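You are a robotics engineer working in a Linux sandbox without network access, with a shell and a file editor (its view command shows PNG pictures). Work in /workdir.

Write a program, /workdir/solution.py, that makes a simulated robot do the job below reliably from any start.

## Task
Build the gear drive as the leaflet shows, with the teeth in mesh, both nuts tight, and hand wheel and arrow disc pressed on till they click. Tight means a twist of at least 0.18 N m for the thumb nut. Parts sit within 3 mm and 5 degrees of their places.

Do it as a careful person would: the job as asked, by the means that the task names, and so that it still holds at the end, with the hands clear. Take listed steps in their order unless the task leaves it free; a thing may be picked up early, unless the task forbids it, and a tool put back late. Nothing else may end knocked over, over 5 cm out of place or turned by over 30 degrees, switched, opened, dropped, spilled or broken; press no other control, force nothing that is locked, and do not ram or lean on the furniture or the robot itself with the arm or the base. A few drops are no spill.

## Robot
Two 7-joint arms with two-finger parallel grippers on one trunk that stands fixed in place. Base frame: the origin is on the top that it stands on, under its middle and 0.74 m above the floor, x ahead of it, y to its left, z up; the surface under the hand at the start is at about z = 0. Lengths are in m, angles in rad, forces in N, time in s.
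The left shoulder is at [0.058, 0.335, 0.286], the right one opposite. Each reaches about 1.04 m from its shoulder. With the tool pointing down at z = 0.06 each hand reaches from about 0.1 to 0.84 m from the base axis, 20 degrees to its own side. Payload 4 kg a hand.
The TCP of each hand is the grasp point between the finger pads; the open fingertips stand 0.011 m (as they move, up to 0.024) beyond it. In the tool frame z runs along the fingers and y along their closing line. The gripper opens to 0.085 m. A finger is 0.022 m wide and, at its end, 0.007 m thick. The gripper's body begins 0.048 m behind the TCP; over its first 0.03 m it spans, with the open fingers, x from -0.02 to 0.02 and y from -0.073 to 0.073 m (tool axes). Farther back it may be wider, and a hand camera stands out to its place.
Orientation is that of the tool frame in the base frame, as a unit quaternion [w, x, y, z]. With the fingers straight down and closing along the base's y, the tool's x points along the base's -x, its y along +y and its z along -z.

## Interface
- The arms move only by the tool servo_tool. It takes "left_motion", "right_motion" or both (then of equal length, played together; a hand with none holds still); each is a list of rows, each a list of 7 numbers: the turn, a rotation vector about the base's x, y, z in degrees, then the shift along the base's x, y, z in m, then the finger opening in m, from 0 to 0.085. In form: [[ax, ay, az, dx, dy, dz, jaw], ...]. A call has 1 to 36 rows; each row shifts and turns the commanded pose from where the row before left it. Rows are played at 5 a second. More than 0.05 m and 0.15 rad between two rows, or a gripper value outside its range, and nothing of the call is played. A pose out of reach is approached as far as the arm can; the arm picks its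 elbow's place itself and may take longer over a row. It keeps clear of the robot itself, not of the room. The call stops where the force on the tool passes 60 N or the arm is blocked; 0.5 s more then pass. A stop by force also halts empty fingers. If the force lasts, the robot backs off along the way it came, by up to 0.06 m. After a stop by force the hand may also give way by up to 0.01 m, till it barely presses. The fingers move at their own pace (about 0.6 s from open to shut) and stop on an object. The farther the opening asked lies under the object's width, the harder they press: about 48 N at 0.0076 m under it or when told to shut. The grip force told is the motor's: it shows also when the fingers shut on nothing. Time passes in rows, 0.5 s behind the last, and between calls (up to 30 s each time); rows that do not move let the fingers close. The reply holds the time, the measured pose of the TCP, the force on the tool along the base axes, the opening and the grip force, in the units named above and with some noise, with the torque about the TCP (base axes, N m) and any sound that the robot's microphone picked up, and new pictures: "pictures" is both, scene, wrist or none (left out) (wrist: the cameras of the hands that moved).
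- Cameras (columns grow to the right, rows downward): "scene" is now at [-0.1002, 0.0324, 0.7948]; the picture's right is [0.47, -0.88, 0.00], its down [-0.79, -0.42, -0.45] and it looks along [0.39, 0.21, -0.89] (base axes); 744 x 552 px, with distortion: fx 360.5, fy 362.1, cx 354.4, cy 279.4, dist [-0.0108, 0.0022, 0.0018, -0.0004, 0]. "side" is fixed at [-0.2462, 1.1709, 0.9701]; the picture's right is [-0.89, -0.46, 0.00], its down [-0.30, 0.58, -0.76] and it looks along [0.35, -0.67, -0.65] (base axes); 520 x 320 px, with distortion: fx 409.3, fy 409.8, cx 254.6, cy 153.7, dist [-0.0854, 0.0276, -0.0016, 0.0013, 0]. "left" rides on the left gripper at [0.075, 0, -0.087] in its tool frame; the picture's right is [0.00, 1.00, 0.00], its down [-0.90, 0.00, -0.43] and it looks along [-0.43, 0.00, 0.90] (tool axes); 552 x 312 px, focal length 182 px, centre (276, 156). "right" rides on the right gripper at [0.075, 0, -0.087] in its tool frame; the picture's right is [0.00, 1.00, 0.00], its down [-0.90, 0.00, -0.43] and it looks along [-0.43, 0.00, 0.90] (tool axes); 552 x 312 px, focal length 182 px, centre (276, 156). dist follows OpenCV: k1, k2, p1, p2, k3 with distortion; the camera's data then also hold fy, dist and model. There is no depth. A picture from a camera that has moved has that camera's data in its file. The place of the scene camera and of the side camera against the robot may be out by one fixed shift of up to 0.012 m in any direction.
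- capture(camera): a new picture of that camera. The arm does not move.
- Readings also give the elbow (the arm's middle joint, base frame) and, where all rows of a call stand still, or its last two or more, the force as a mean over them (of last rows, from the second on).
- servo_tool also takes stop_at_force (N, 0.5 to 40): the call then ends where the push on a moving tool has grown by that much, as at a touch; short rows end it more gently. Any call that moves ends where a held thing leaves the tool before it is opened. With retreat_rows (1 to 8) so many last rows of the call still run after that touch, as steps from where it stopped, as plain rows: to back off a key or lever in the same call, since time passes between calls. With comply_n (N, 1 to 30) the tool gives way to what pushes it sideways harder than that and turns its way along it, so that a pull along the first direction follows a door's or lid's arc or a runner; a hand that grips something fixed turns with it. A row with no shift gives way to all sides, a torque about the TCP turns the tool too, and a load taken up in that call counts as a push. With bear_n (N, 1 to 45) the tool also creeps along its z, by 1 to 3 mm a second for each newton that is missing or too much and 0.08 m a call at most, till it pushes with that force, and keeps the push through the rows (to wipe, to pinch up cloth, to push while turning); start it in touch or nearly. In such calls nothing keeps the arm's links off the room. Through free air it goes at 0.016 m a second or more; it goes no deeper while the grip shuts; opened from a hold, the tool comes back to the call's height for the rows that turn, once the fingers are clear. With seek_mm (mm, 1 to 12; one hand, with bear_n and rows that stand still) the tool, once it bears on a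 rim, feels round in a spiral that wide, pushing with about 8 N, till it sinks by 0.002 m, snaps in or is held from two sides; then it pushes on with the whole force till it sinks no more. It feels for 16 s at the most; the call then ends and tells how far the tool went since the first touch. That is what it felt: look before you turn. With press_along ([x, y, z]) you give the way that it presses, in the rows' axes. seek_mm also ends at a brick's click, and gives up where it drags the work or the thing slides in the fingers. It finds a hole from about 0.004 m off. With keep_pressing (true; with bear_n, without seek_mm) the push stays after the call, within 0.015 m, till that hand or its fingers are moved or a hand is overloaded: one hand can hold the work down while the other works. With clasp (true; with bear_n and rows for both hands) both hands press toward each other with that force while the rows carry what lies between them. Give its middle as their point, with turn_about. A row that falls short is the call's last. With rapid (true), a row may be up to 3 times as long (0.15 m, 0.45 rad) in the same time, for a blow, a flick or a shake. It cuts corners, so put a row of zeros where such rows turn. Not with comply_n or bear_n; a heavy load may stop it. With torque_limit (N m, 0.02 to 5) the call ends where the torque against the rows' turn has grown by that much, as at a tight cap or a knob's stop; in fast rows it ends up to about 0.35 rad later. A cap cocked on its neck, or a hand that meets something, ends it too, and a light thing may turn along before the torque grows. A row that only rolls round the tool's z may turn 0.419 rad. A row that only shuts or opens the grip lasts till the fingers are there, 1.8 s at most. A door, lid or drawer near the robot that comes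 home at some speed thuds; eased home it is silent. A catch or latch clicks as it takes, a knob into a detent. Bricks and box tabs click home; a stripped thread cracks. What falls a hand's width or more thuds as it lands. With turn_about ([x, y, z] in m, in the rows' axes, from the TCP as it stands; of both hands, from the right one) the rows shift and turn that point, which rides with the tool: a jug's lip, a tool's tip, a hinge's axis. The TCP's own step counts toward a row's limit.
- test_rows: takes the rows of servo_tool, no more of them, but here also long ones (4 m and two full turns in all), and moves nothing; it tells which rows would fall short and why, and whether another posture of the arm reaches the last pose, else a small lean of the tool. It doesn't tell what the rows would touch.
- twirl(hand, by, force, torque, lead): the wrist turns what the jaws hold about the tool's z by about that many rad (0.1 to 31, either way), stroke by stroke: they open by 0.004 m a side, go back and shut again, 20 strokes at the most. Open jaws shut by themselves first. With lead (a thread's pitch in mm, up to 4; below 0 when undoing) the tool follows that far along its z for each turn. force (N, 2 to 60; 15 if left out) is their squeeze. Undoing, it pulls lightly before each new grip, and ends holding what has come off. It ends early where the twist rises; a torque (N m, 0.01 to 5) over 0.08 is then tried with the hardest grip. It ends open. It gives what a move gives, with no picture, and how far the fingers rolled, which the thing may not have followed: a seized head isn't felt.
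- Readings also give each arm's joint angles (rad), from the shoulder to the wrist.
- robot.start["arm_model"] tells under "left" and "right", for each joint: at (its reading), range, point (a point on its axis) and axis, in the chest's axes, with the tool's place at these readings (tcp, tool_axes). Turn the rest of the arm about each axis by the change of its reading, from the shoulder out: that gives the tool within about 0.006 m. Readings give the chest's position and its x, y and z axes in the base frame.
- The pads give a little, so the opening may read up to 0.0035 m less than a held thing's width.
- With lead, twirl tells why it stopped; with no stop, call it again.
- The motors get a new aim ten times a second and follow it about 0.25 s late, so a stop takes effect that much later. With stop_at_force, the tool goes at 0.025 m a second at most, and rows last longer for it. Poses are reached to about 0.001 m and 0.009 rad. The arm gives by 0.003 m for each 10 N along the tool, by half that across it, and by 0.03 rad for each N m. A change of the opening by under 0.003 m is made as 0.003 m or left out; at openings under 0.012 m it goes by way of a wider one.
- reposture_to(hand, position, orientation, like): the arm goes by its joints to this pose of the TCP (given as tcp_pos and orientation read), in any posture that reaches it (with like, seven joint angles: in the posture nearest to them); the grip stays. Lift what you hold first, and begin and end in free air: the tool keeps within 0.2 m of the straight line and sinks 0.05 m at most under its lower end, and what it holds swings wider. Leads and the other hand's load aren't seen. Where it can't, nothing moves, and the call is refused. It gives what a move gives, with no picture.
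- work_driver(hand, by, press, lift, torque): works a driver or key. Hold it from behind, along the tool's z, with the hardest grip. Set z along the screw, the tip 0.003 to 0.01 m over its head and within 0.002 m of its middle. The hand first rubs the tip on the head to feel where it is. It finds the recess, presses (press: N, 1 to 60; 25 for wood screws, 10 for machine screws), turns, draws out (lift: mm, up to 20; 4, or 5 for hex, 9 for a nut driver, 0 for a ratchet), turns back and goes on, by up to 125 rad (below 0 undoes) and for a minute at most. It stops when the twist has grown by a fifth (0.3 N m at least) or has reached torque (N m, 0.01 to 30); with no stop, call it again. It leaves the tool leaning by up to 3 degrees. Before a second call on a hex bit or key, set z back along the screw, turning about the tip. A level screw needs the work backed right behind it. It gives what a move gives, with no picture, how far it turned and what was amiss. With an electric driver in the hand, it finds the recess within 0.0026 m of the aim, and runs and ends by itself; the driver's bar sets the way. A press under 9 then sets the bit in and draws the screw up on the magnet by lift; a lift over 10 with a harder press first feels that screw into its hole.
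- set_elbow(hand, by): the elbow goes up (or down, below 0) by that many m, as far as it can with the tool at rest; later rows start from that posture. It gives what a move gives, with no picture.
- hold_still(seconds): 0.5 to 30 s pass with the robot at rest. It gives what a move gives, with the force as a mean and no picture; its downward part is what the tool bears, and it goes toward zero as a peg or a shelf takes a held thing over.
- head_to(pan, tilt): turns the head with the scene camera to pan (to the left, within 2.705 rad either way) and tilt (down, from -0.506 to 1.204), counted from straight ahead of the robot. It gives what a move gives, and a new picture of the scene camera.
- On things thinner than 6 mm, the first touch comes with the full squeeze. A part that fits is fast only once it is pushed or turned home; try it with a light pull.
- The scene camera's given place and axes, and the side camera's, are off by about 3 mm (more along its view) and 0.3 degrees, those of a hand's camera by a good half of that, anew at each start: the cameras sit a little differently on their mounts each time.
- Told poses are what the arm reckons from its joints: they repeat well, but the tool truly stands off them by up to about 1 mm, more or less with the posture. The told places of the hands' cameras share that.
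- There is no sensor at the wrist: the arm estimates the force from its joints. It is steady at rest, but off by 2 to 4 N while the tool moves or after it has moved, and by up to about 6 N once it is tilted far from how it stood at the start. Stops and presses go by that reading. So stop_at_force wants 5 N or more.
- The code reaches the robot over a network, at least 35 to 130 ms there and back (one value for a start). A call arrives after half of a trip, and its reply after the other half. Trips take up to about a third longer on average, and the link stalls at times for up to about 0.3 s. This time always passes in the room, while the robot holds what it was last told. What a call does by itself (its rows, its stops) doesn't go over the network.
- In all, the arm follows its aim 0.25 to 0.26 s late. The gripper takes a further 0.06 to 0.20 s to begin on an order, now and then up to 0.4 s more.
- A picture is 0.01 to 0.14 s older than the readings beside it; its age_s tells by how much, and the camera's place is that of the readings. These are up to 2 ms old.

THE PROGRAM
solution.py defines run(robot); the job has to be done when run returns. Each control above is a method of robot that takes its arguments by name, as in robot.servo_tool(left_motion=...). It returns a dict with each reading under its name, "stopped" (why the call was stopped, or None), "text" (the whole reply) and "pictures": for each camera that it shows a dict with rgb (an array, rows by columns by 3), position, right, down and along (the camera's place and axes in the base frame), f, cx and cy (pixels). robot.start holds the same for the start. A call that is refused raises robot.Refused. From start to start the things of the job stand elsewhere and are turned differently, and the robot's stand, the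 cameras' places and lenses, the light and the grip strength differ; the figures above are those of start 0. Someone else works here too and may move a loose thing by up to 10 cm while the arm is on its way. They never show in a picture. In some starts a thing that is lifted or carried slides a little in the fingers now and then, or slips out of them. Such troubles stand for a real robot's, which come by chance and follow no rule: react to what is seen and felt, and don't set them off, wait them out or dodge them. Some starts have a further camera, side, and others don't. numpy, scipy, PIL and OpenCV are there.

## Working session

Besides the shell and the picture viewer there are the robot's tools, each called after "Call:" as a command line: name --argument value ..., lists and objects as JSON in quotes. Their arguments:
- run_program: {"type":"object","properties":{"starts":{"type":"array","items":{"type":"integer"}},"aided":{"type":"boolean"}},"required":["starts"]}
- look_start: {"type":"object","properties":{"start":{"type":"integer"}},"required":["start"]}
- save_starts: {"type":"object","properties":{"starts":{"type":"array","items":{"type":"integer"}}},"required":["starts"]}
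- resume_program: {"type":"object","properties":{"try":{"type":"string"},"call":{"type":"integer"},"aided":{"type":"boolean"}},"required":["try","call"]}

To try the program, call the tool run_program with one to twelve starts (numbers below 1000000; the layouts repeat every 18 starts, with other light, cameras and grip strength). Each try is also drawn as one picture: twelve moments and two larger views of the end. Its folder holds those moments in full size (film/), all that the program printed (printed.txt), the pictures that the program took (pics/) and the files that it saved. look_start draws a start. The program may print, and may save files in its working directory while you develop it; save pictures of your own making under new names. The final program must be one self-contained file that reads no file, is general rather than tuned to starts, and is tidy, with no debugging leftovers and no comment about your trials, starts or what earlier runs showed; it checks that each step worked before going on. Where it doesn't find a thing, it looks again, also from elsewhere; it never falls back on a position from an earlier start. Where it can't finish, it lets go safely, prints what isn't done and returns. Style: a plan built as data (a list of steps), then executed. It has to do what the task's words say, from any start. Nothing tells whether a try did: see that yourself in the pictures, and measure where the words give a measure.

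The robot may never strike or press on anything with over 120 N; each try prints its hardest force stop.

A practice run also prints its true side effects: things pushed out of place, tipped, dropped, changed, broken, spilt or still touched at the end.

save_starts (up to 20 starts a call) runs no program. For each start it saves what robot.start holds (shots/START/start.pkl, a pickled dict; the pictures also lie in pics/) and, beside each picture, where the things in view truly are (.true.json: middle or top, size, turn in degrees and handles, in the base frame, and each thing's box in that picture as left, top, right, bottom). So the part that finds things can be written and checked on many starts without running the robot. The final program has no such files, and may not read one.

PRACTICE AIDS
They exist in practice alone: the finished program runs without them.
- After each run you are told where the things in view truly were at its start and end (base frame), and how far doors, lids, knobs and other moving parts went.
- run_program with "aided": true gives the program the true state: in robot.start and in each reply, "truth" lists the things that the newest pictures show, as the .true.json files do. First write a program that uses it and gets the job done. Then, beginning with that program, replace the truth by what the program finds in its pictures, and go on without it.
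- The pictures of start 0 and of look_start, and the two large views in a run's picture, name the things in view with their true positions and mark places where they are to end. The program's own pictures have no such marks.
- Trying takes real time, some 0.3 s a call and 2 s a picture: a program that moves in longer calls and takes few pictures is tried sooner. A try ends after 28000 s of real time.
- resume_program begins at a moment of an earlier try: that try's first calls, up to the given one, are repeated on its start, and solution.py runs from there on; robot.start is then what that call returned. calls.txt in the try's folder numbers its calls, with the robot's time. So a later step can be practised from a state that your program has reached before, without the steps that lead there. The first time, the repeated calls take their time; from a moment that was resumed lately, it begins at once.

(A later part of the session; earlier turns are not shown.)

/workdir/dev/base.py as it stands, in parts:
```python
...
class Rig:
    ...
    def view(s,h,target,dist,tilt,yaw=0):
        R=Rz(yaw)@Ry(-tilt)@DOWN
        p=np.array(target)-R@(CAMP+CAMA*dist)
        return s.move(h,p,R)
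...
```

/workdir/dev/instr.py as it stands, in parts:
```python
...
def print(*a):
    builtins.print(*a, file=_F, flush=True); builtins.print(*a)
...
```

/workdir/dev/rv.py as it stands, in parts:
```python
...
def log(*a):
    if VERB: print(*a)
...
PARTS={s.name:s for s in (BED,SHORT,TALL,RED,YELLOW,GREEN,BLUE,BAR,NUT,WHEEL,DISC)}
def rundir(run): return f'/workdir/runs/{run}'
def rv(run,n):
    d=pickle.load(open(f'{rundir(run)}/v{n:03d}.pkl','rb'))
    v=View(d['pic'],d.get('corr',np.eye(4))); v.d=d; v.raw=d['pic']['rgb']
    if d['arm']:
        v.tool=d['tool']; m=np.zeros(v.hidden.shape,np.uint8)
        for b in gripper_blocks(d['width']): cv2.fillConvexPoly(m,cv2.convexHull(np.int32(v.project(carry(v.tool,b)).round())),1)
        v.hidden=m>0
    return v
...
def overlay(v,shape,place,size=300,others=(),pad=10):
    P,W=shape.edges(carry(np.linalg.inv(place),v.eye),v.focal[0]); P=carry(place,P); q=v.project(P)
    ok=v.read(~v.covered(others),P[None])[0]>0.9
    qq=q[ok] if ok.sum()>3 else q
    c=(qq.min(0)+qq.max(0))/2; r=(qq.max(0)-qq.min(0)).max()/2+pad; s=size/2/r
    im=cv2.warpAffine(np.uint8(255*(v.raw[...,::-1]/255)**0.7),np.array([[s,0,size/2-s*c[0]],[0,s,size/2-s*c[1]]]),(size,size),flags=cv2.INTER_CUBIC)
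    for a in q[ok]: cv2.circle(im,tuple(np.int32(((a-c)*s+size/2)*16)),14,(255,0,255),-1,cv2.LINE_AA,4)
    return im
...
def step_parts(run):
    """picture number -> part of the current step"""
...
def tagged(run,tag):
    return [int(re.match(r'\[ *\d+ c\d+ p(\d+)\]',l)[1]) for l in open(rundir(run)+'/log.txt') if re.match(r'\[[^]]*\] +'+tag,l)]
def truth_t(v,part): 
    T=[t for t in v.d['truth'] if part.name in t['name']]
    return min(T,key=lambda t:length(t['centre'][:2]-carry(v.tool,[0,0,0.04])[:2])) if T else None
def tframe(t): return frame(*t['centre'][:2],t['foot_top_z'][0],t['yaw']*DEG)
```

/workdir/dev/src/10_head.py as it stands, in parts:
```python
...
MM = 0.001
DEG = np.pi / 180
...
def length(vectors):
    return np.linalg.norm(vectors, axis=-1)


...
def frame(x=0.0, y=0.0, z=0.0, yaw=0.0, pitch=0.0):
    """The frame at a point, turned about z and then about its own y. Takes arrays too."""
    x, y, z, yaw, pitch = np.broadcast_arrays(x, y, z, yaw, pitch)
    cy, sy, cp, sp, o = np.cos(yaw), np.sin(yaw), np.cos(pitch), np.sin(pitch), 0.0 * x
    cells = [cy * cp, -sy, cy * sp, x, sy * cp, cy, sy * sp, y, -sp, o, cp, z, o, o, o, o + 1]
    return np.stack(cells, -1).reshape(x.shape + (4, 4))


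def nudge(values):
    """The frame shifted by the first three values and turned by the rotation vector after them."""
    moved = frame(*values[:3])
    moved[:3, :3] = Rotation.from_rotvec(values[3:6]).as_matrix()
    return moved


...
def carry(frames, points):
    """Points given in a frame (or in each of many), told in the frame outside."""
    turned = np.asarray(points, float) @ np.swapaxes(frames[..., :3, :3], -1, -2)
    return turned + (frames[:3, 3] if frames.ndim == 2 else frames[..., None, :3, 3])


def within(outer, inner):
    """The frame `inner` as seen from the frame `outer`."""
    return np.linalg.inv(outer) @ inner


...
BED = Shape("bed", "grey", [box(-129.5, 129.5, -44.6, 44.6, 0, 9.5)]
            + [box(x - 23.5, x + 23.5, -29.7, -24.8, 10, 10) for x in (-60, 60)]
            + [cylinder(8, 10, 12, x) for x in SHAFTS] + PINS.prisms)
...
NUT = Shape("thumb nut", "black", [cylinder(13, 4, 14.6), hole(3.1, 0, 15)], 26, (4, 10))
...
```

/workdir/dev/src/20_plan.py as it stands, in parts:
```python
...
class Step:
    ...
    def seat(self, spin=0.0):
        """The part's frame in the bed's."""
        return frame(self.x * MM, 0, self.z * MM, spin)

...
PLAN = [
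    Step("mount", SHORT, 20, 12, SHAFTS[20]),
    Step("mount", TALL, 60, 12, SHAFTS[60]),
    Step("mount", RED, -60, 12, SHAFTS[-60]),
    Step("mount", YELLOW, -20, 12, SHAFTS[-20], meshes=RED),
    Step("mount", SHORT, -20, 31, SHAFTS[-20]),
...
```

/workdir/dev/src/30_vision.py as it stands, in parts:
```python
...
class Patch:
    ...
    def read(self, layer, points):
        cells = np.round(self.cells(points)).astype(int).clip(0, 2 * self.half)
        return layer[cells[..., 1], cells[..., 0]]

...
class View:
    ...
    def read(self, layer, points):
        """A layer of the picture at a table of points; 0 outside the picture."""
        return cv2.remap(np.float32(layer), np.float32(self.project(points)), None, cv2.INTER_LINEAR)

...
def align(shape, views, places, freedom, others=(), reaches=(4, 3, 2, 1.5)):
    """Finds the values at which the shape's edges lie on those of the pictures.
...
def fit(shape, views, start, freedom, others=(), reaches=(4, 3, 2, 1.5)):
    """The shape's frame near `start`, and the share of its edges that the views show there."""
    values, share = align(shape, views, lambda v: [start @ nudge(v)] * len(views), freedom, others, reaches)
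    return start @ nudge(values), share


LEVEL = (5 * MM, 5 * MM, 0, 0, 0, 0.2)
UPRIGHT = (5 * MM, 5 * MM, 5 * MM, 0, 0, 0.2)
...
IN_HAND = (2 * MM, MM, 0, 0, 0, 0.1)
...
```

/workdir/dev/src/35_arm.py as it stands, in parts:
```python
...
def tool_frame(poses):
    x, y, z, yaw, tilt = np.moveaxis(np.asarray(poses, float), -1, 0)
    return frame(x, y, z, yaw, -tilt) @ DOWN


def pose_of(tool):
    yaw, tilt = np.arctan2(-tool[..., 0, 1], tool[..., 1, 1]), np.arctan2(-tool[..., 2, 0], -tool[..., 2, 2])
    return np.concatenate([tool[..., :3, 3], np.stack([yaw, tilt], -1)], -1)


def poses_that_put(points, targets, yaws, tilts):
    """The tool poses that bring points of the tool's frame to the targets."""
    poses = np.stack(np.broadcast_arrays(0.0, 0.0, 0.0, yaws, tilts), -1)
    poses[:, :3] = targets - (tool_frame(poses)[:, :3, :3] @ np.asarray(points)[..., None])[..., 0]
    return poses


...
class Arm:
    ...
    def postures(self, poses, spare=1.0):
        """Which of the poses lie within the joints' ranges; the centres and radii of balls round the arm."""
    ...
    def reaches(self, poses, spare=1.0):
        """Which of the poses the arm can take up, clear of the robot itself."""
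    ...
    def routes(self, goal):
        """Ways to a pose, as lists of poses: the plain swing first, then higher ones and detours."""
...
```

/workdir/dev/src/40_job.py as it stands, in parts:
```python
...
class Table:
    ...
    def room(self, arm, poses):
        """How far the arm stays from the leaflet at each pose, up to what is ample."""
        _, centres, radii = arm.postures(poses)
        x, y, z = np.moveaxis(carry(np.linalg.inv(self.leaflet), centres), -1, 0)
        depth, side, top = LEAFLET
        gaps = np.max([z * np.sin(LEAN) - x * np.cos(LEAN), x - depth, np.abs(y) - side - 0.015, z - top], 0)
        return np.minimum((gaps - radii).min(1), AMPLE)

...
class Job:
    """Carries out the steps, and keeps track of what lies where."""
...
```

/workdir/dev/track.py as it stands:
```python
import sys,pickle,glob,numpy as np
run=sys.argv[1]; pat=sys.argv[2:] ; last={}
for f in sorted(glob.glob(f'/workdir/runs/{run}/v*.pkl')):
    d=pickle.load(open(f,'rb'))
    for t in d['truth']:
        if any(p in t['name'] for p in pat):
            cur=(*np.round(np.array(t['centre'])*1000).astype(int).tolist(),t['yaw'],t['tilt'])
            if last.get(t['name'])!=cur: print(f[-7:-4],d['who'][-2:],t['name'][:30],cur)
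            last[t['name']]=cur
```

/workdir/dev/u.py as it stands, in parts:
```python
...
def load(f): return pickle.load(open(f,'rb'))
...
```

```bash
cd /workdir && for s in 27 31; do grep -B8 "forced park" runs/013_start$s/log.txt | cut -c1-260; done; cat > /tmp/b.py <<'E'
exec(open('/workdir/dev/rv.py').read())
class R: pass
r=R(); r.start=pickle.load(open('/workdir/shots/8/start.pkl','rb'))
job=Job(r); arm=job.arms[1]
arm.aim=tool_frame([.294,.360,.135,142*DEG,14.5*DEG])
azimuth = arm.side * np.array([70, 55, 85]) * DEG
spots = np.c_[0.39 * np.cos(azimuth), 0.39 * np.sin(azimuth), [0.01] * 3] + arm.shoulder
goal=poses_that_put([0, 0, 0], spots, azimuth + np.pi, 0)[0]
for i,route in enumerate(arm.routes(goal)):
    if i<12:
        print(i,''.join('.' if a else 'X' for a in arm.postures(route,0)[0]),''.join('.' if a else 'X' for a in arm.reaches(route,0)),job.table.room(arm,route).min().round(3))
E
python /tmp/b.py
```

```text
[   55 c29 p10]    resting level 0.0 flat 0.76 free 0.82 lean 0.3 [ 0.3  0.4 -0.5]
[   55 c29 p10]    vs truth [-0.3 -0.   0. ] spin -0.0 lean 0/0 foot 0.0
[   60 c32 p11]    grip [10.2  0.  26.7] [10.7  0.2 26.2] w 0.0176 share 0.58
[   61 c33 p11]    no route left [-0.   0.2  0.1  0.6  0.8] [0.2 0.1 0.1 7.6 0.8]
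[   61 c33 p11]    no route left [-0.   0.2  0.1  0.6  0.8] [0.2 0.1 0.1 7.9 0.8]
[   61 c33 p11]    no route left [-0.   0.2  0.1  0.6  0.8] [0.2 0.7 0.3 4.4 0. ]
[   61 c33 p11]    no route left [-0.   0.2  0.1  0.6  0.8] [0.3 0.6 0.3 4.1 0. ]
[   61 c33 p11]    no route left [-0.   0.2  0.1  0.6  0.8] [0.1 0.7 0.3 4.6 0. ]
[   72 c35 p11]    forced park left
[   12 c15 p0]    no route right [ 0.4 -0.4  0.3 -0.   0. ] [ 0.3 -0.6  0.3  2.2  0. ]
[   12 c16 p0]    test_rows: [ 0.1 -0.7  0.3  1.7 -0. ] right hand would fall short: row 6, 7, 8, 9, 10, 11, 12, 13, 14 (row 6: joint 6, 7 at its end (1 is at the shoulder); short by 0.038 m and 0.122 rad; another posture of the arm reaches the last pose)
[   12 c17 p0]    test_rows: [ 0.1 -0.7  0.3  1.7 -0. ] right hand would fall short: row 6, 7, 8, 9, 10, 11, 12, 13, 14 (row 6: joint 6, 7 at its end (1 is at the shoulder); short by 0.038 m and 0.122 rad; another posture of the arm reaches the last pose)
[   12 c18 p0]    test_rows: [ 0.1 -0.7  0.3  1.7 -0. ] right hand would fall short: row 6, 7, 8, 9, 10, 11, 12, 13, 14, 15 (row 6: joint 6, 7 at its end (1 is at the shoulder); short by 0.01 m and 0.035 rad; another posture of the arm reaches the last pose)
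[   12 c19 p0]    test_rows: [ 0.1 -0.7  0.3  1.7 -0. ] right hand would fall short: row 6, 7, 8, 9, 10, 11, 12, 13, 14, 15 (row 6: joint 6, 7 at its end (1 is at the shoulder); short by 0.008 m and 0.035 rad; another posture of the arm reaches the last pose)
[   12 c20 p0]    test_rows: [ 0.1 -0.7  0.3  1.7 -0. ] right hand would fall short: row 6, 7, 8, 9, 10, 11, 12, 13, 14, 15 (row 6: joint 6, 7 at its end (1 is at the shoulder); short by 0.008 m and 0.035 rad; another posture of the arm reaches the last pose)
[   12 c21 p0]    test_rows: [ 0.1 -0.7  0.3  1.7 -0. ] right hand would fall short: row 7, 8, 9, 10, 11, 12, 13, 14, 15, 16 (row 7: joint 6, 7 at its end (1 is at the shoulder); short by 0.019 m and 0.07 rad; another posture of the arm reaches the last pose)
[   12 c21 p0]    no route right [ 0.4 -0.4  0.3 -0.   0. ] [ 0.1 -0.7  0.3  1.7  0. ]
[   24 c23 p0]    forced park right
0 ............................................. ............................................. -0.048
1 XXXXXX.......................................... XXXXXX.......................................... -0.041
2 XXXXXXXXXXXXXX..................................... XXXXXXXXXXXXXX..................................... 0.035
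3 ..................................... ..................................... -0.053
4 XXXX.................................... XXXX.................................... -0.036
5 XXXXXXXXX.................................. XXXXXXXXX.................................. 0.035
6 .................................... .................................... -0.051
7 XXXX................................... XXXX................................... -0.039
8 XXXXXXXXX................................. XXXXXXXXX................................. 0.035
9 ....................................... ....................................... -0.053
10 XXXXX..................................... XXXXX..................................... -0.037
11 XXXXXXXXXXX.................................. XXXXXXXXXXX.................................. 0.035
```

```bash
cd /workdir && for s in 20 21 24 26 27 30 31 34; do echo "-- $s"; awk '/mount the hand wheel/{p=1} p' runs/013_start$s/log.txt | grep -E "==|inspect|vs truth|grip check|: the" | sed -E 's/^\[[^]]*\] *//; s/vs truth \[[^]]*\] (spin [-0-9.]*).*/\1/; s/inspect \[[^]]*\] /insp /; s/grip check \[[^]]*\] ([0-9.]*).*/gc \1/; s/ at .*//; s/share //' | tr '\n' '|' | sed 's/==/\n/g'; echo; done
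```

```text
-- 20

 mount the hand wheel|spin 1.4|gc 0.3|spin 0.3|insp 0.2 0.77|spin 0.3|
 press the hand wheel|insp 0.7 0.76|spin 1.2|
 mount the arrow disc|spin -1.4|gc 0.1|spin -0.7|insp -0.1 0.73|spin -0.7|
 press the arrow disc|insp 0.1 0.68|spin -0.4|
-- 21

 mount the hand wheel|spin -0.5|gc 1.3|spin -0.3|insp -0.4 0.75|spin -0.9|
 press the hand wheel|insp -0.4 0.79|spin -0.6|
 mount the arrow disc|spin -0.7|gc 0.0|spin -0.1|insp -0.0 0.75|spin -0.1|
 press the arrow disc|insp 1.2 0.72|spin -1.0|
-- 24

 mount the hand wheel|spin -0.9|gc 0.8|spin -0.5|insp 0.0 0.76|spin -0.4|
 press the hand wheel|insp 0.7 0.72|spin 0.1|
 mount the arrow disc|spin 0.3|gc 0.3|spin 0.6|insp -0.0 0.62|spin 0.4|
 press the arrow disc|insp -0.7 0.61|spin -0.2|
-- 26

 mount the hand wheel|spin -0.2|gc 0.4|spin 0.1|insp 0.1 0.77|spin -0.0|
 press the hand wheel|insp -0.1 0.76|spin -0.1|
 mount the arrow disc|spin -0.5|gc 0.2|spin 0.9|insp -0.6 0.78|spin 0.2|
 press the arrow disc|insp -0.8 0.73|spin -0.8|
-- 27

 mount the hand wheel|spin 0.1|gc 0.2|spin 0.1|insp -0.0 0.78|spin 0.4|
 press the hand wheel|insp -0.2 0.78|spin -0.9|
 mount the arrow disc|spin -0.2|gc 0.3|spin -0.6|insp 0.0 0.70|spin 0.1|
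 press the arrow disc|insp 0.5 0.76|spin 0.7|
-- 30

 mount the hand wheel|spin -0.0|gc 0.2|spin -0.6|insp 0.7 0.74|spin -0.0|
 press the hand wheel|insp 0.4 0.75|spin -0.2|
 mount the arrow disc|spin -0.3|mount the arrow disc|
 mount the arrow disc|spin -0.2|gc 6.1|spin -6.6|insp 3.2 0.70|spin -1.1|
 press the arrow disc|insp 3.3 0.66|spin -1.1|
-- 31

 mount the hand wheel|spin -0.8|gc 0.8|spin -0.5|insp 0.9 0.77|spin 0.5|
 press the hand wheel|insp 0.5 0.77|spin 0.4|
 mount the arrow disc|spin -0.3|gc 0.4|spin -1.3|insp -0.0 0.71|spin -1.1|
 press the arrow disc|insp 0.2 0.71|spin -1.0|
-- 34

 mount the hand wheel|spin -0.2|gc 0.3|spin 1.0|insp 0.1 0.79|spin 1.2|
 press the hand wheel|insp 0.4 0.80|spin 0.4|
 mount the arrow disc|mount the arrow disc|
 mount the arrow disc|spin -0.0|gc 0.4|spin -0.2|insp 0.6 0.73|spin 0.3|
 press the arrow disc|insp 0.1 0.64|spin 0.1|
```

```bash
cd /workdir && for s in 30 34; do awk '/mount the arrow disc/{p=1} p' runs/013_start$s/log.txt | cut -c1-170 | head -32; done; python dev/track.py 013_start30 disc; head -12 runs/013_start31/log.txt | cut -c1-250; grep -B12 "bed has moved" runs/013_start31/log.txt | cut -c1-150
```

```text
[  752 c443 p73] == mount the arrow disc at +60 mm
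[  752 c443 p73]    hits 0.6 [(0.85, 329, -276)]
[  756 c445 p73]    at right [ 392.7 -298.4  139.7] [342.   0.] cost 0.20 room 0.035
[  756 c446 p74]    near [(0.89, 324, -269, 2)]
[  756 c446 p74]    resting level 0.005 flat 0.72 free 0.73 lean 0.1 [ 0.  -0.  -0.5]
[  759 c448 p74]    at right [ 324.7 -273.9   64.1] [281.1   0. ] cost 1.79 room 0.035
[  759 c449 p75]    again [ 0.2 -0.1] share 0.69
[  759 c449 p75]    resting level 0.005 flat 0.70 free 0.71 lean 0.6 [ 0.1 -0.1 -0.2]
[  759 c449 p75]    vs truth [0.1 0.1 0. ] spin -0.3 lean 0/0 foot 0.005
mount the arrow disc at +60 mm: the fingers did not close on the arrow disc
[  765 c452 p75] == mount the arrow disc at +60 mm
[  781 c458 p75]    at left [ 284.1 -325.5  139.7] [234.   0.] cost 0.17 room 0.035
[  781 c459 p76]    near [(0.91, 263, -285, 2)]
[  783 c461 p76]    at left [ 221.7 -339.4  139.7] [234.   0.] cost 0.13 room 0.035
[  783 c462 p77]    near [(0.89, 262, -284, 2), (0.88, 262, -285, 2)]
[  783 c462 p77]    resting level 0.005 flat 0.85 free 0.87 lean 3.2 [ 0.1 -0.4  1.1]
[  794 c465 p77]    at left [ 264.5 -287.    64.1] [310.5   0. ] cost 0.45 room 0.035
[  794 c466 p78]    again [0.3 0.2] share 0.83
[  794 c466 p78]    resting level 0.005 flat 0.82 free 0.83 lean 1.1 [ 0.2 -0.1 -0.3]
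[  794 c466 p78]    vs truth [ 0.4 -0.6  0.1] spin -0.2 lean 0/0 foot 0.005
[  798 c469 p79]    grip [ 3.1  0.  23.8] [ 3.4 -0.  23.8] w 0.0421 share 0.64
[  800 c470 p79]    elbow left [0.937, 1.162, -1.079, 0.841, 0.944, 1.51, 2.353]
[  810 c473 p79]    at left [ 362.3 -153.    94.8] [185.5   0.1] cost 0.34 room 0.035
[  810 c474 p80]    grip check [-0.5 -0.1  0. ] 6.1 w 0.0416 share 0.52 slid [ 0.1  0.  -0.9] 0.54
[  810 c474 p80]    vs truth [ 0.2 -0.8 -0.4] spin -6.6 lean 0/0 foot 0.071
[  810 c474 p80]    bed check [-1.   0.2] 0.06 share 0.61
[  813 c476 p80]    lowered gap -0.5 [ 0.5 -0.3]
[  815 c479 p81]    inspect [ 0.3 -0.  -0.5] 3.2 share 0.70
[  815 c479 p81]    vs truth [ 0.1 -0.4 -0.1] spin -1.1 lean 0/0 foot 0.053
[  815 c479 p81] == press the arrow disc at +60 mm
[  817 c481 p81]    at left [ 364.9 -152.5   95.5] [186.6   0. ] cost 0.01 room 0.035
[  819 c482 p81]    heard snap
[  828 c447 p77] == mount the arrow disc at +60 mm
[  828 c447 p77]    hits 0.6 [(0.89, 170, 82), (0.36, -98, -105), (0.35, -100, -10)]
[  831 c449 p77]    at right [131.9 137.1 140.1] [126.   0.] cost 0.15 room 0.035
[  831 c450 p78]    near [(0.88, 171, 85, 2), (0.88, 171, 84, 2)]
[  831 c450 p78]    resting level 0.005 flat 0.72 free 0.77 lean 4.6 [-0.3  0.5  1.3]
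[  834 c452 p78]    at right [171.2  85.1  64.1] [129.8   0. ] cost 0.01 room 0.035
[  834 c453 p79]    again [0. 0.] share 0.00
mount the arrow disc at +60 mm: the arrow disc is not where it was
[  834 c453 p79] == mount the arrow disc at +60 mm
[  849 c458 p79]    at left [150.1  21.  140.1] [252.   0.] cost 0.14 room 0.035
[  849 c459 p80]    near [(0.87, 131, 8, 2)]
[  851 c461 p80]    at left [110.1 -54.7 140.1] [252.   0.] cost 0.13 room 0.035
[  851 c462 p81]    near [(0.88, 131, 10, 2), (0.87, 131, 9, 2)]
[  851 c462 p81]    resting level 0.005 flat 0.72 free 0.76 lean 2.7 [-0.4 -0.2  1.1]
[  855 c464 p81]    at left [140.5  10.9  70. ] [184.5  15. ] cost 4.04 room 0.035
[  855 c465 p82]    again [-0.2 -0.3] share 0.74
[  855 c465 p82]    resting level 0.005 flat 0.72 free 0.74 lean 1.3 [ 0.1 -0.2  0.4]
[  855 c465 p82]    vs truth [-0.1  0.2  0.1] spin -0.0 lean 0/0 foot 0.005
[  860 c468 p83]    grip [ 8.2  0.  30. ] [ 8.4 -0.2 29.9] w 0.0412 share 0.61
[  864 c471 p83]    at left [345.9 194.6 102.1] [-186.6   14.8] cost 0.84 room 0.035
[  864 c472 p84]    grip check [-0.1 -0.1  0. ] 0.4 w 0.0412 share 0.64 slid [-0.4 -0.1  0.8] 0.66
[  864 c472 p84]    vs truth [ 0.2 -0.4  0.2] spin -0.2 lean 0/0 foot 0.071
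[  864 c472 p84]    bed check [-0.4 -0.5] 0.15 share 0.41
[  868 c474 p84]    lowered gap 0.2 [0.2 0.6]
[  870 c477 p85]    inspect [ 0.1 -0.  -0.7] 0.6 share 0.73
[  870 c477 p85]    vs truth [ 0.3 -0.3 -0.3] spin 0.3 lean 0/0 foot 0.053
[  870 c477 p85] == press the arrow disc at +60 mm
[  873 c479 p85]    at left [346.2 194.8  95.5] [118.9   0. ] cost 0.14 room 0.035
[  875 c480 p85]    heard snap
[  875 c480 p85]    pressed 25 0.8 [2.9, 1.6, 1.6] {'snap', 'None'}
[  876 c482 p86]    inspect [ 0.4  0.4 -0.1] 0.1 share 0.64
[  876 c482 p86]    vs truth [ 0.8 -0.3 -0. ] spin 0.1 lean 0/0 foot 0.052
001 ['scene'] black arrow disc (324, -271, 11, 138.0, 0)
076 ['find', 'look_at'] black arrow disc (262, -284, 11, 131.0, 0)
080 ['<lambda>', 'slide_on'] black arrow disc (365, -152, 77, 13.0, 0)
081 ['mount', 'inspect'] black arrow disc (365, -152, 59, 11.0, 0)
082 ['confirm', 'inspect'] black arrow disc (365, -152, 58, 11.0, 0)
[    0 c0 p0]    leaflet [ 507. -130.] 0.5729577951308229
[    0 c0 p0] == mount the short spacer at +20 mm
[    0 c0 p0]    hits 0.6 []
[    0 c0 p0]    hits 0.6 []
[    9 c2 p0]    unwinding left [-0.454, 0.295, 1.021, 1.677, -0.26, 1.314, 0.3]
[   12 c4 p0]    test_rows: [ 0.2 -0.7  0.3  1.9 -0. ] right hand would fall short: row 6, 7, 8, 9, 10, 11, 12, 13, 14, 15 (row 6: joint 6, 7 at its end (1 is at the shoulder); short by 0.019 m and 0.087 rad; another posture of the arm reaches the la
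[   12 c5 p0]    test_rows: [ 0.2 -0.7  0.3  1.9 -0. ] right hand would fall short: row 6, 7, 8, 9, 10, 11, 12, 13, 14, 15 (row 6: joint 6, 7 at its end (1 is at the shoulder); short by 0.019 m and 0.087 rad; another posture of the arm reaches the la
[   12 c6 p0]    test_rows: [ 0.2 -0.7  0.3  1.9 -0. ] right hand would fall short: row 7, 8, 9, 10, 11, 12, 13, 14, 15, 16 (row 7: joint 6, 7 at its end (1 is at the shoulder); short by 0.027 m and 0.122 rad; another posture of the arm reaches the l
[   12 c7 p0]    test_rows: [ 0.2 -0.7  0.3  1.9 -0. ] right hand would fall short: row 7, 8, 9, 10, 11, 12, 13, 14, 15, 16 (row 7: joint 6, 7 at its end (1 is at the shoulder); short by 0.01 m and 0.052 rad; another posture of the arm reaches the la
[   12 c8 p0]    test_rows: [ 0.2 -0.7  0.3  1.9 -0. ] right hand would fall short: row 7, 8, 9, 10, 11, 12, 13, 14, 15, 16 (row 7: joint 6, 7 at its end (1 is at the shoulder); short by 0.01 m and 0.052 rad; another posture of the arm reaches the la
[   12 c9 p0]    test_rows: [ 0.2 -0.7  0.3  1.9 -0. ] right hand would fall short: row 8, 9, 10, 11, 12, 13, 14, 15, 16, 17 (row 8: joint 6, 7 at its end (1 is at the shoulder); short by 0.019 m and 0.105 rad; another posture of the arm reaches the 
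[   12 c9 p0]    no route right [ 0.4 -0.4  0.3 -0.   0. ] [ 0.2 -0.7  0.3  1.9  0. ]
[  346 c211 p54]    near [(0.98, 212, -331, 2)]
[  346 c211 p54]    resting level 0.005 flat 0.71 free 0.76 lean 1.3 [-0.2  0.   0.9]
[  346 c211 p54]    no route left [ 0.3 -0.3  0.1  0.3 -0. ] [ 0.2 -0.3  0.1  0.3  0. ]
[  349 c213 p54]    at left [ 225.6 -332.4   68.7] [ -0. -15.] cost 0.55 room 0.035
[  349 c214 p55]    again [-0.6 -1.8] share 0.65
[  349 c214 p55]    resting level 0.005 flat 0.47 free 0.47 lean 3.5 [ 0.1  0.5 -0.7]
[  349 c214 p55]    vs truth [ 3.6  1.3 -0.5] spin -0.0 lean 0/0 foot 0.005
[  353 c217 p56]    grip [-5.1  0.  30. ] [-4.4  0.1 30.2] w 0.026 share 0.59
[  358 c220 p56]    at left [ 200.2 -133.1  101.3] [-13.1 -15. ] cost 0.04 room 0.035
[  358 c221 p57]    grip check [ 0.2 -0.1  0. ] 0.0 w 0.026 share 0.55 slid [-0.3 -0.   0.6] 0.57
[  358 c221 p57]    vs truth [ 2.9 -0.2 -0.2] spin -0.0 lean 0/0 foot 0.071
[  358 c221 p57]    bed check [-0.5 -0. ] 0.00 share 0.01
mount the thumb nut at -110 mm: the bed has moved
```

```bash
cd /workdir && python dev/track.py 013_start31 " bed"; cat > /tmp/a.py <<'E'
exec(open('/workdir/dev/rv.py').read())
ims=[]
for run,ns in (('013_start31',(54,55,56,57)),('013_start35',(76,77,78,79)),('013_start35',(52,53,54,55))):
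  for n in ns:
    v=rv(run,n)
    t=truth_t(v,NUT); T=tframe(t)
    p,s=fit(NUT,[v],T,LEVEL)
    print(run,n,(p-T)[:3,3]/MM,round(s,2), v.d['corr'][:3,3]/MM)
    ims.append(overlay(v,NUT,T))
cv2.imwrite('/tmp/a.png',np.vstack([np.hstack(ims[i:i+4]) for i in (0,4,8)]))
E
python /tmp/a.py
```

```text
001 ['scene'] gear drive bed (303, -161, 31, -13.0, 0)
070 ['confirm', 'inspect'] gear drive bed (303, -160, 31, -13.0, 0)
013_start31 54 [3.74 1.61 0.  ] 0.74 [0.53 1.18 1.52]
013_start31 55 [ 3.16 -0.19  0.  ] 0.62 [0.53 1.18 1.52]
013_start31 56 [2.85 0.43 0.  ] 0.6 [0.53 1.18 1.52]
013_start31 57 [ 2.78 -0.17  0.  ] 0.55 [0.53 1.18 1.52]
013_start35 76 [-1.63  0.57  0.  ] 0.84 [-0.47 -0.44  1.36]
013_start35 77 [1.1  1.95 0.  ] 0.8 [-0.47 -0.44  1.36]
013_start35 78 [1.96 1.25 0.  ] 0.67 [-0.47 -0.44  1.36]
013_start35 79 [0.9 0.3 0. ] 0.73 [-0.47 -0.44  1.36]
013_start35 52 [ 0.37 -0.16  0.  ] 0.89 [ 1.53 -2.46 -0.87]
013_start35 53 [ 0.46 -0.87  0.  ] 0.73 [ 1.53 -2.46 -0.87]
013_start35 54 [ 0.91 -3.14  0.  ] 0.71 [ 1.53 -2.46 -0.87]
013_start35 55 [ 2.68 -2.5   0.  ] 0.67 [ 1.53 -2.46 -0.87]
```

View /tmp/a.png

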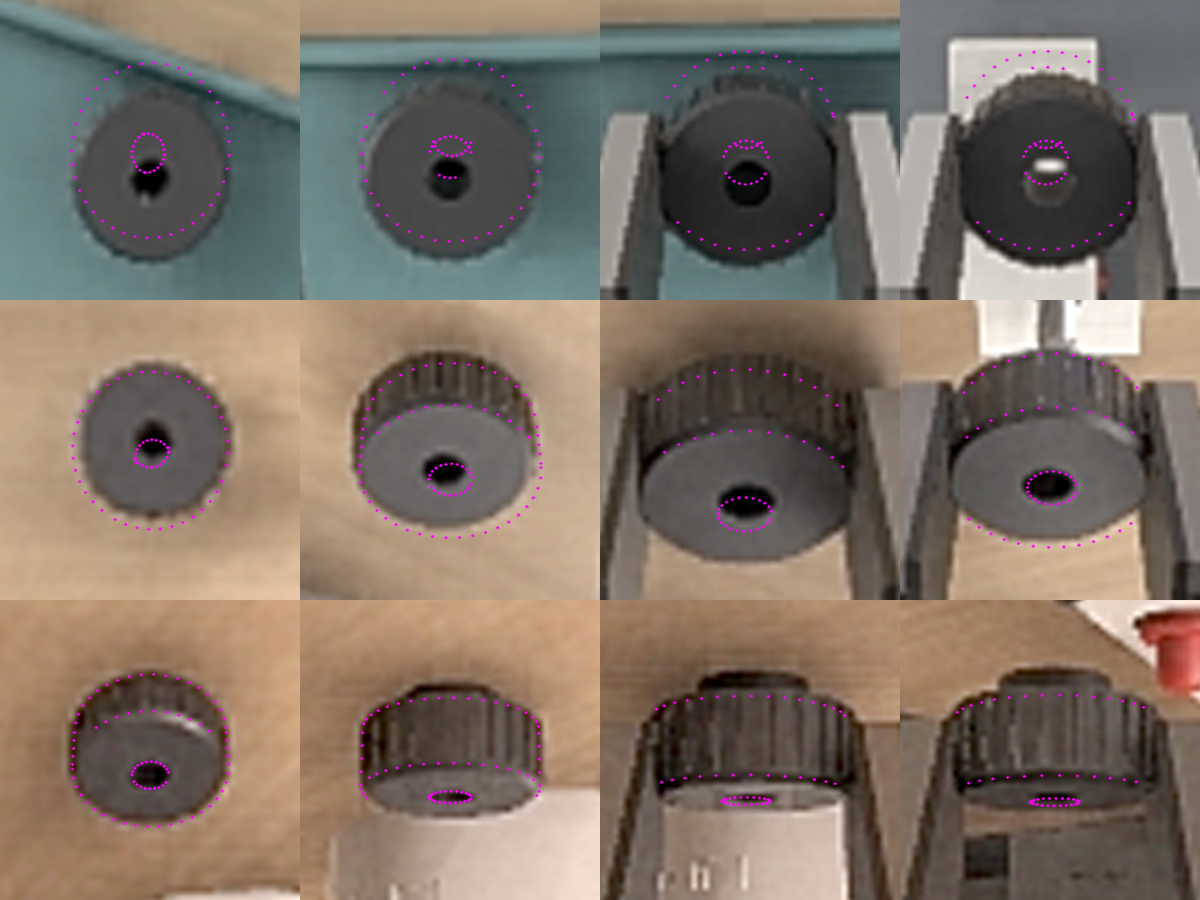

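```bash
cd /workdir && for d in runs/013*; do echo $d; grep -A1 calibrated $d/log.txt | grep -v '^--' | paste - - | sed -E 's/ +/ /g; s/\[ ?[0-9]+ c[0-9]+ p[0-9]+\] vs truth//; s/lean.*//' ; done; grep -B8 "calibrated left" runs/013_start31/log.txt | cut -c1-150
```

```text
runs/013_start20
[ 48 c24 p8] calibrated left [-0.7 0.1 2.6] [-0. 0. -0.] share 0.48	 [ 0.7 -0.1 -0.5] spin 0.4 
[ 161 c99 p28] calibrated right [-0.5 0.6 3.5] [-0. 0. -0.] share 0.58	 [ 0.3 -0.1 -0.5] spin 0.3 
runs/013_start21
[ 50 c22 p8] calibrated right [ 0.1 -0.5 1.8] [-0. -0.1 -0.1] share 0.67	 [ 0.3 -0.3 -0.5] spin -0.3 
[ 310 c193 p56] calibrated left [-0.6 -0.5 0.2] [-0. -0. 0.] share 0.63	 [ 0.9 -0.9 -0.5] spin -0.4 
runs/013_start24
[ 50 c24 p8] calibrated left [-0.1 0.9 0. ] [0. 0. 0.1] share 0.44	 [-0.2 -0.4 -0.5] spin 0.5 
[ 312 c187 p53] calibrated right [-3.5 -0.2 -0.9] [-0. -0. -0.] share 0.69	 [-0.6 -0.3 -0.5] spin 0.4 
runs/013_start26
[ 46 c23 p8] calibrated left [ 1.9 2.2 -1.4] [ 0. 0. -0.1] share 0.66	 [ 0.1 -0.4 -0.5] spin 0.0 
[ 293 c186 p53] calibrated right [-2.7 -1. -2. ] [-0. -0. -0.] share 0.41	 [ 0.8 0.2 -0.5] spin 0.0 
runs/013_start27
[ 47 c23 p8] calibrated left [-1.3 -1.5 -0.4] [0. 0. 0.1] share 0.59	 [ 0.1 0.4 -0.5] spin 0.0 
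[ 124 c70 p20] calibrated right [-2.6 2.4 1.6] [ 0. -0.1 0.1] share 0.60	 [ 0.1 0.2 -0.5] spin 0.1 
runs/013_start30
[ 42 c22 p8] calibrated right [-0.2 -0.7 -0.6] [-0. 0. -0.] share 0.55	 [ 0.2 -0.1 -0.5] spin -0.6 
[ 119 c75 p23] calibrated left [-0.7 -1.8 -0.9] [-0. -0. -0.1] share 0.63	 [ 0.3 -0.4 -0.5] spin -0.4 
runs/013_start31
[ 55 c41 p8] calibrated right [-0.4 0.5 2.2] [ 0. -0. -0.1] share 0.59	 [ 0.3 0. -0.5] spin -0.0 
[ 338 c208 p53] calibrated left [0.5 1.2 1.5] [0. 0. 0.] share 0.60	 [ 0.9 4. -0.5] spin -0.0 
[ 390 c244 p63] calibrated left [ 0.5 -2.3 -0.3] [-0. 0. 0.] share 0.65	 [ 0. 0.2 -0.5] spin -0.0 
[ 583 c344 p75] calibrated right [-0.6 0.3 2.7] [-0. 0. -0.1] share 0.60	 [ 0.3 -0.2 -0.5] spin -0.3 
runs/013_start33
[ 48 c23 p8] calibrated right [-1. -1.3 0. ] [ 0. -0. 0.] share 0.57	 [-0.1 -0.3 -0.5] spin -0.3 
[ 118 c68 p19] calibrated left [ 2.2 -0.4 3. ] [ 0. 0.1 -0.1] share 0.63	 [-0.2 -0.1 -0.5] spin -0.4 
runs/013_start34
[ 48 c24 p8] calibrated left [-0.7 -1.1 -0.1] [ 0. 0. -0.1] share 0.60	 [ 0.6 0.2 -0.5] spin -0.4 
[ 158 c97 p27] calibrated right [-2.5 0. -0.8] [ 0. -0. -0.] share 0.56	 [ 0.5 0.4 -0.5] spin -0.2 
runs/013_start35
[ 44 c22 p8] calibrated right [ 1.5 -2.5 -0.9] [ 0. -0. 0.1] share 0.63	 [ 0. 0.6 -0.5] spin -0.4 
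[ 422 c250 p65] calibrated left [-0.5 -0.4 1.4] [-0. -0. 0.] share 0.56	 [ 0.4 1.9 -0.5] spin -0.4 
[  306 c191 p48] == mount the thumb nut at -110 mm
[  306 c191 p48]    hits 0.6 [(0.96, 219, -341), (0.9, 149, -396), (0.37, -64, -28), (0.33, -14, -30), (-0.15, 576, 601)]
[  322 c195 p48]    at left [ 310.6 -129.5  133.4] [77.2  0. ] cost 0.45 room 0.035
[  322 c196 p49]    bed [ 304.2 -159.     1. ] -13.029205366663476 0.6892796406562097 [np.float32(1.5648711), np.float32(-0.63883424)]
[  326 c198 p49]    at left [ 246.2 -145.5  120. ] [77.2  0. ] cost 0.00 room 0.035
[  328 c201 p50]    at left [ 363.2 -172.5  120. ] [77.2  0. ] cost 0.00 room 0.035
[  335 c204 p51]    at left [ 362.2 -172.4  120. ] [257.2   0. ] cost 0.47 room 0.035
[  338 c207 p52]    at left [ 245.2 -145.4  120. ] [257.2   0. ] cost 0.00 room 0.035
[  338 c208 p53]    calibrated left [0.5 1.2 1.5] [0. 0. 0.] share 0.60
--
[  359 c222 p57]    elbow left [0.609, 0.97, -1.086, 1.452, 0.604, 1.265, 1.662]
[  365 c225 p57]    at left [378.5 -26.1  65.3] [341.9 -15. ] cost -0.24 room 0.035
[  375 c231 p58]    at left [ 311.7 -125.6  133.4] [77.  0.] cost 0.25 room 0.035
[  375 c232 p59]    bed [ 303.9 -159.3    1.2] -13.01448296976802 0.7050290874718934 [np.float32(1.3963447), np.float32(-0.7475169)]
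[  378 c234 p59]    at left [ 245.9 -145.8  120. ] [77.1  0. ] cost 0.00 room 0.035
[  381 c237 p60]    at left [ 362.8 -172.8  120. ] [77.1  0. ] cost 0.00 room 0.035
[  388 c240 p61]    at left [ 361.8 -172.7  120. ] [257.1   0. ] cost 0.47 room 0.035
[  390 c243 p62]    at left [ 244.9 -145.7  120. ] [257.1   0. ] cost 0.00 room 0.035
[  390 c244 p63]    calibrated left [ 0.5 -2.3 -0.3] [-0.  0.  0.] share 0.65
```

```bash
cd /workdir && cat > /tmp/c.py <<'E'
exec(open('/workdir/dev/rv.py').read())
import time,os
runs=sys.argv[1:]
for run in runs:
    sp=step_parts(run)
    for n in tagged(run,'calibrated'):
        views=[rv(run,k) for k in range(n-4,n+1)]
        t=[t for v in views for t in v.d['truth'] if ' bed' in t['name']][0]
        T=frame(*t['centre'][:2],0,t['yaw']*DEG)
        # assembly from truth
        def assembly(bed):
            out=[]
            for s in PLAN:
                if s.action!='mount': continue
                for u in views[0].d['truth']:
                    if s.part.name in u['name'] and length(np.array(u['centre'][:2])-(T@s.seat())[:2,3])<0.006 and abs(u['foot_top_z'][0]-s.z*MM)<0.007: out.append((s.part,bed@s.seat()))
            return out
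        b0,_=fit(BED,views[:1],T,UPRIGHT,assembly(T),(6,4,3,2,1.5)); b0=b0@frame(z=-b0[2,3])
        freedom = [2 * MM] * 3 + [0.05 * DEG] * 3 + [5 * MM, 5 * MM, 0.1]
        res=[]; t0=time.time()
        for g,reaches in [(0,(6,5,4,3,2,1.5,1.5))]+[(g,(5,4,3,2,1.5,1.5)) for g in (-4,-2,0,2,4)]:
            guess=np.zeros(9); guess[1]=g*MM; guess[6:8]=(b0[:3,:3].T@views[0].camera[:3,1]*g*MM)[:2]
            def as_seen(values):
                values=values+guess
                moved = b0 @ frame(values[6], values[7], 0, values[8])
                return [view.camera @ within(view.camera @ nudge(values), moved) for view in views]
            values,share=align(BED,views,as_seen,freedom,assembly(b0),reaches); values+=guess
            e=within(T,b0@frame(values[6],values[7]))[:2,3]/MM
            res.append(f"{share:.2f} ({e[0]:.1f},{e[1]:.1f}) z{values[2]/MM:.1f}")
        print(run[4:],n,len(assembly(T)),' | '.join(res),f"{time.time()-t0:.0f}s",flush=True)
E
(python /tmp/c.py 013_start31 013_start35 013_start20 013_start21 013_start24 > /tmp/c1.txt &  python /tmp/c.py 013_start26 013_start27 013_start30 013_start33 013_start34 > /tmp/c2.txt; wait); cat /tmp/c1.txt /tmp/c2.txt
```

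```text
start31 8 0 0.59 (0.2,0.1) z2.2 | 0.45 (0.3,2.7) z1.1 | 0.58 (0.2,0.2) z2.3 | 0.59 (0.2,0.1) z2.2 | 0.59 (0.2,0.1) z2.2 | 0.47 (0.3,-2.0) z3.2 1s
start31 53 8 0.60 (0.0,4.1) z1.5 | 0.64 (0.0,-1.3) z-0.7 | 0.68 (0.0,0.2) z-0.3 | 0.60 (0.0,4.1) z1.5 | 0.60 (0.0,4.1) z1.5 | 0.60 (0.0,4.1) z1.5 1s
start31 63 8 0.64 (-0.0,0.2) z-0.4 | 0.58 (0.0,-0.9) z-0.6 | 0.64 (-0.0,0.2) z-0.3 | 0.64 (-0.0,0.2) z-0.4 | 0.53 (0.0,4.3) z1.7 | 0.54 (0.0,4.3) z1.7 1s
start31 75 9 0.60 (0.3,-0.1) z2.7 | 0.51 (0.3,-5.3) z0.7 | 0.60 (0.3,-0.1) z2.7 | 0.61 (0.3,-0.1) z2.7 | 0.60 (0.3,-0.1) z2.7 | 0.60 (0.3,-0.1) z2.7 1s
start35 8 0 0.63 (0.2,-0.6) z-0.9 | 0.63 (0.2,-0.6) z-0.9 | 0.63 (0.2,-0.6) z-0.9 | 0.63 (0.2,-0.6) z-0.9 | 0.51 (0.5,1.7) z-0.0 | 0.45 (0.9,6.0) z1.6 1s
start35 65 8 0.56 (0.2,-1.9) z1.4 | 0.49 (0.2,-5.8) z-0.2 | 0.56 (0.2,-2.0) z1.4 | 0.56 (0.2,-1.9) z1.4 | 0.61 (0.2,-1.0) z1.6 | 0.61 (0.2,-1.0) z1.6 1s
start20 8 0 0.48 (0.7,-0.1) z2.6 | 0.35 (1.0,2.5) z1.8 | 0.35 (1.1,2.5) z1.8 | 0.48 (0.7,-0.1) z2.6 | 0.48 (0.7,-0.1) z2.6 | 0.36 (1.3,-3.0) z3.4 1s
start20 28 2 0.58 (0.3,-0.1) z3.5 | 0.41 (0.7,-5.1) z1.3 | 0.43 (0.5,-2.7) z2.3 | 0.58 (0.3,-0.1) z3.5 | 0.58 (0.3,-0.1) z3.5 | 0.58 (0.3,-0.1) z3.5 1s
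start21 8 0 0.67 (-0.3,0.3) z1.8 | 0.48 (-0.4,2.9) z0.9 | 0.67 (-0.3,0.3) z1.8 | 0.67 (-0.3,0.3) z1.8 | 0.67 (-0.3,0.3) z1.8 | 0.48 (-0.4,-2.6) z3.2 1s
start21 56 8 0.63 (-0.8,1.1) z0.2 | 0.63 (-0.8,1.1) z0.2 | 0.63 (-0.8,1.1) z0.2 | 0.63 (-0.8,1.1) z0.2 | 0.63 (-0.8,1.1) z0.2 | 0.49 (-0.6,3.5) z1.1 1s
start24 8 0 0.44 (-0.3,-0.3) z0.0 | 0.31 (-0.5,-5.3) z-2.4 | 0.33 (-0.2,-3.2) z-1.4 | 0.44 (-0.3,-0.3) z0.0 | 0.44 (-0.3,-0.3) z0.0 | 0.33 (-0.4,2.3) z1.0 1s
start24 53 8 0.69 (-0.7,-0.1) z-0.9 | 0.55 (-0.7,-4.2) z-2.6 | 0.69 (-0.7,-0.1) z-0.9 | 0.69 (-0.7,-0.1) z-0.9 | 0.70 (-0.7,-0.1) z-0.9 | 0.52 (-6.8,2.0) z1.0 1s
start26 8 0 0.66 (0.3,-0.3) z-1.5 | 0.48 (0.0,2.6) z-2.8 | 0.49 (-0.8,2.2) z-2.5 | 0.66 (0.3,-0.3) z-1.5 | 0.66 (0.3,-0.3) z-1.5 | 0.65 (0.2,-0.3) z-1.5 1s
start26 53 8 0.29 (0.8,-2.2) z-0.9 | 0.44 (0.7,0.3) z-2.2 | 0.44 (0.6,0.4) z-2.1 | 0.22 (0.8,-0.6) z-0.9 | 0.27 (0.8,-2.0) z-1.2 | 0.19 (0.5,4.1) z0.6 1s
start27 8 0 0.59 (-0.0,-0.4) z-0.4 | 0.60 (-0.0,-0.4) z-0.4 | 0.60 (-0.0,-0.4) z-0.4 | 0.59 (-0.0,-0.4) z-0.4 | 0.45 (-1.3,2.0) z0.4 | 0.45 (-0.1,2.5) z0.9 1s
start27 20 1 0.60 (-0.1,-0.2) z1.6 | 0.41 (-3.8,-7.3) z-1.4 | 0.41 (-2.6,-4.7) z-0.4 | 0.43 (-2.2,-2.0) z0.8 | 0.60 (-0.1,-0.2) z1.6 | 0.47 (-2.3,-0.0) z1.6 1s
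start30 8 0 0.55 (0.2,-0.1) z-0.6 | 0.41 (-0.0,-2.9) z-1.8 | 0.55 (0.2,-0.1) z-0.6 | 0.55 (0.2,-0.1) z-0.6 | 0.55 (0.2,-0.1) z-0.6 | 0.40 (0.1,2.4) z0.5 1s
start30 23 2 0.63 (0.2,-0.4) z-0.9 | 0.63 (0.2,-0.4) z-0.9 | 0.63 (0.2,-0.4) z-0.9 | 0.63 (0.2,-0.4) z-0.9 | 0.48 (0.1,2.0) z0.2 | 0.41 (-0.5,5.6) z1.8 1s
start33 8 0 0.57 (-0.0,-0.4) z0.0 | 0.57 (-0.0,-0.4) z0.0 | 0.57 (-0.0,-0.4) z0.0 | 0.57 (-0.0,-0.4) z0.0 | 0.45 (0.1,-2.9) z1.3 | 0.42 (0.1,-5.2) z2.2 1s
start33 19 0 0.63 (-0.1,-0.2) z3.0 | 0.42 (2.0,-4.7) z1.0 | 0.59 (-0.0,-0.3) z2.6 | 0.63 (-0.1,-0.2) z3.0 | 0.63 (-0.1,-0.2) z3.0 | 0.45 (2.0,1.7) z3.5 1s
start34 8 0 0.60 (0.1,0.6) z-0.1 | 0.60 (0.1,0.6) z-0.1 | 0.60 (0.1,0.6) z-0.1 | 0.60 (0.1,0.6) z-0.1 | 0.48 (0.0,-2.2) z1.2 | 0.48 (0.0,-2.3) z1.2 1s
start34 27 2 0.56 (-0.1,0.6) z-0.8 | 0.39 (-1.6,-2.0) z-1.9 | 0.42 (-2.5,-0.2) z-1.5 | 0.56 (-0.1,0.6) z-0.8 | 0.43 (-3.0,0.8) z-0.6 | 0.41 (-1.7,3.0) z0.2 1s
```

```bash
cd /workdir && cat > /tmp/d.py <<'E'
exec(open('/workdir/dev/rv.py').read())
import os
rows=[]
for run in sorted(os.path.basename(d) for d in glob.glob('/workdir/runs/013*')):
    L=open(rundir(run)+'/log.txt').read().split('\n')
    sp=step_parts(run)
    for l in L:
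        m=re.match(r'\[ *\d+ c\d+ p(\d+)\] +grip \[([^]]*)\] \[([^]]*)\]',l)
        if not m: continue
        n=int(m[1]); part=sp[n]; v=rv(run,n); t=truth_t(v,part)
        if t is None: continue
        pose=pose_of(v.tool); h=np.array([np.cos(pose[3]),np.sin(pose[3])])
        g0=np.array(m[2].split(),float)*MM
        start=frame(*carry(v.tool,g0),t['yaw']*DEG)
        start=fit(part,[v],start,(0,0,0,0,0,.1),reaches=(3,2,1.5))[0] if part.symmetry else start
        out=[(start[:2,3]-t['centre'][:2])@h/MM]
        for fr in [IN_HAND,(1.5*MM,1.5*MM,0.5*MM,0,0,.1),(1*MM,1*MM,1*MM,0,0,.1),(0.5*MM,0.5*MM,0.3*MM,0,0,.1),(0.25*MM,0.25*MM,0.2*MM,0,0,.1)]:
            p,s=fit(part,[v],start,fr,reaches=(3,2,1.5)); out.append((p[:2,3]-t['centre'][:2])@h/MM)
        rows.append((round(pose[4]/DEG/15)*15,part.name,run,n,out))
for tilt in sorted({r[0] for r in rows}):
    A=np.array([r[4] for r in rows if r[0]==tilt])
    print(tilt,len(A),'mean',A.mean(0),'sd',A.std(0))
    if abs(tilt)>=30:
        for r in rows:
            if r[0]==tilt: print('    ',r[1],r[2][4:],r[3],np.array(r[4]))
for name in PARTS:
    A=np.array([r[4] for r in rows if r[1]==name and abs(r[0])<20])
    if len(A): print(name,len(A),'mean',A.mean(0),'sd',A.std(0))
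E
python /tmp/d.py
```

```text
-30 1 mean [-0.54 -0.62 -0.63 -0.64 -0.61 -0.61] sd [0. 0. 0. 0. 0. 0.]
     yellow double gear start34 35 [-0.54 -0.62 -0.63 -0.64 -0.61 -0.61]
-15 5 mean [0.19 0.25 0.27 0.26 0.15 0.05] sd [1.78 1.37 1.38 1.44 1.45 1.64]
0 84 mean [-0.21 -0.4  -0.33 -0.24 -0.35 -0.32] sd [0.42 0.39 0.42 0.46 0.36 0.36]
15 13 mean [-0.26 -0.18 -0.23 -0.31 -0.25 -0.25] sd [0.6  0.68 0.64 0.58 0.62 0.6 ]
30 7 mean [ 0.11 -0.21 -0.19 -0.02 -0.01  0.05] sd [1.44 1.41 1.4  1.44 1.43 1.44]
     tall spacer start20 16 [-1.17 -1.16 -1.23 -1.21 -1.17 -1.18]
     thumb nut start21 67 [3.47 3.06 3.05 3.34 3.37 3.44]
     thumb nut start24 56 [ 0.06 -1.16 -1.01 -0.45 -0.39 -0.15]
     thumb nut start24 64 [ 0.08 -0.19 -0.16 -0.03 -0.02  0.04]
     short spacer start26 31 [-0.64 -0.69 -0.63 -0.53 -0.64 -0.65]
     thumb nut start31 78 [-0.85 -1.3  -1.32 -1.14 -1.05 -0.95]
     short spacer start34 40 [-0.2  -0.02 -0.02 -0.14 -0.14 -0.17]
45 2 mean [-0.47 -1.71 -1.2  -0.77 -0.63 -0.53] sd [0.23 0.88 0.56 0.32 0.3  0.25]
     short spacer start27 11 [-0.25 -0.83 -0.63 -0.44 -0.33 -0.28]
     thumb nut start35 54 [-0.7  -2.59 -1.76 -1.09 -0.92 -0.78]
short spacer 15 mean [-0.38 -0.46 -0.43 -0.4  -0.46 -0.44] sd [0.34 0.52 0.54 0.44 0.37 0.34]
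tall spacer 8 mean [-0.36 -0.5  -0.52 -0.54 -0.48 -0.43] sd [0.29 0.22 0.23 0.27 0.22 0.24]
red pinion 11 mean [-0.13 -0.31 -0.15  0.28 -0.24 -0.21] sd [0.51 0.43 0.45 0.49 0.45 0.47]
yellow double gear 8 mean [-0.12 -0.24 -0.25 -0.26 -0.21 -0.2 ] sd [0.2  0.28 0.4  0.51 0.3  0.25]
green double gear 9 mean [-0.28 -0.42 -0.27 -0.19 -0.33 -0.35] sd [0.31 0.32 0.32 0.35 0.31 0.31]
blue gear 9 mean [-0.3  -0.58 -0.4  -0.28 -0.47 -0.46] sd [0.42 0.29 0.33 0.37 0.31 0.32]
bridge bar 9 mean [-0.09 -0.33 -0.34 -0.33 -0.3  -0.25] sd [0.22 0.18 0.23 0.25 0.19 0.18]
thumb nut 17 mean [-0.03 -0.06 -0.09 -0.13 -0.11 -0.11] sd [1.12 1.01 1.   0.99 1.01 1.07]
hand wheel 8 mean [-0.37 -0.45 -0.24 -0.15 -0.35 -0.4 ] sd [0.55 0.18 0.2  0.23 0.21 0.26]
arrow disc 8 mean [ 0.01 -0.28 -0.37 -0.39 -0.28 -0.2 ] sd [0.43 0.42 0.38 0.37 0.38 0.38]
```

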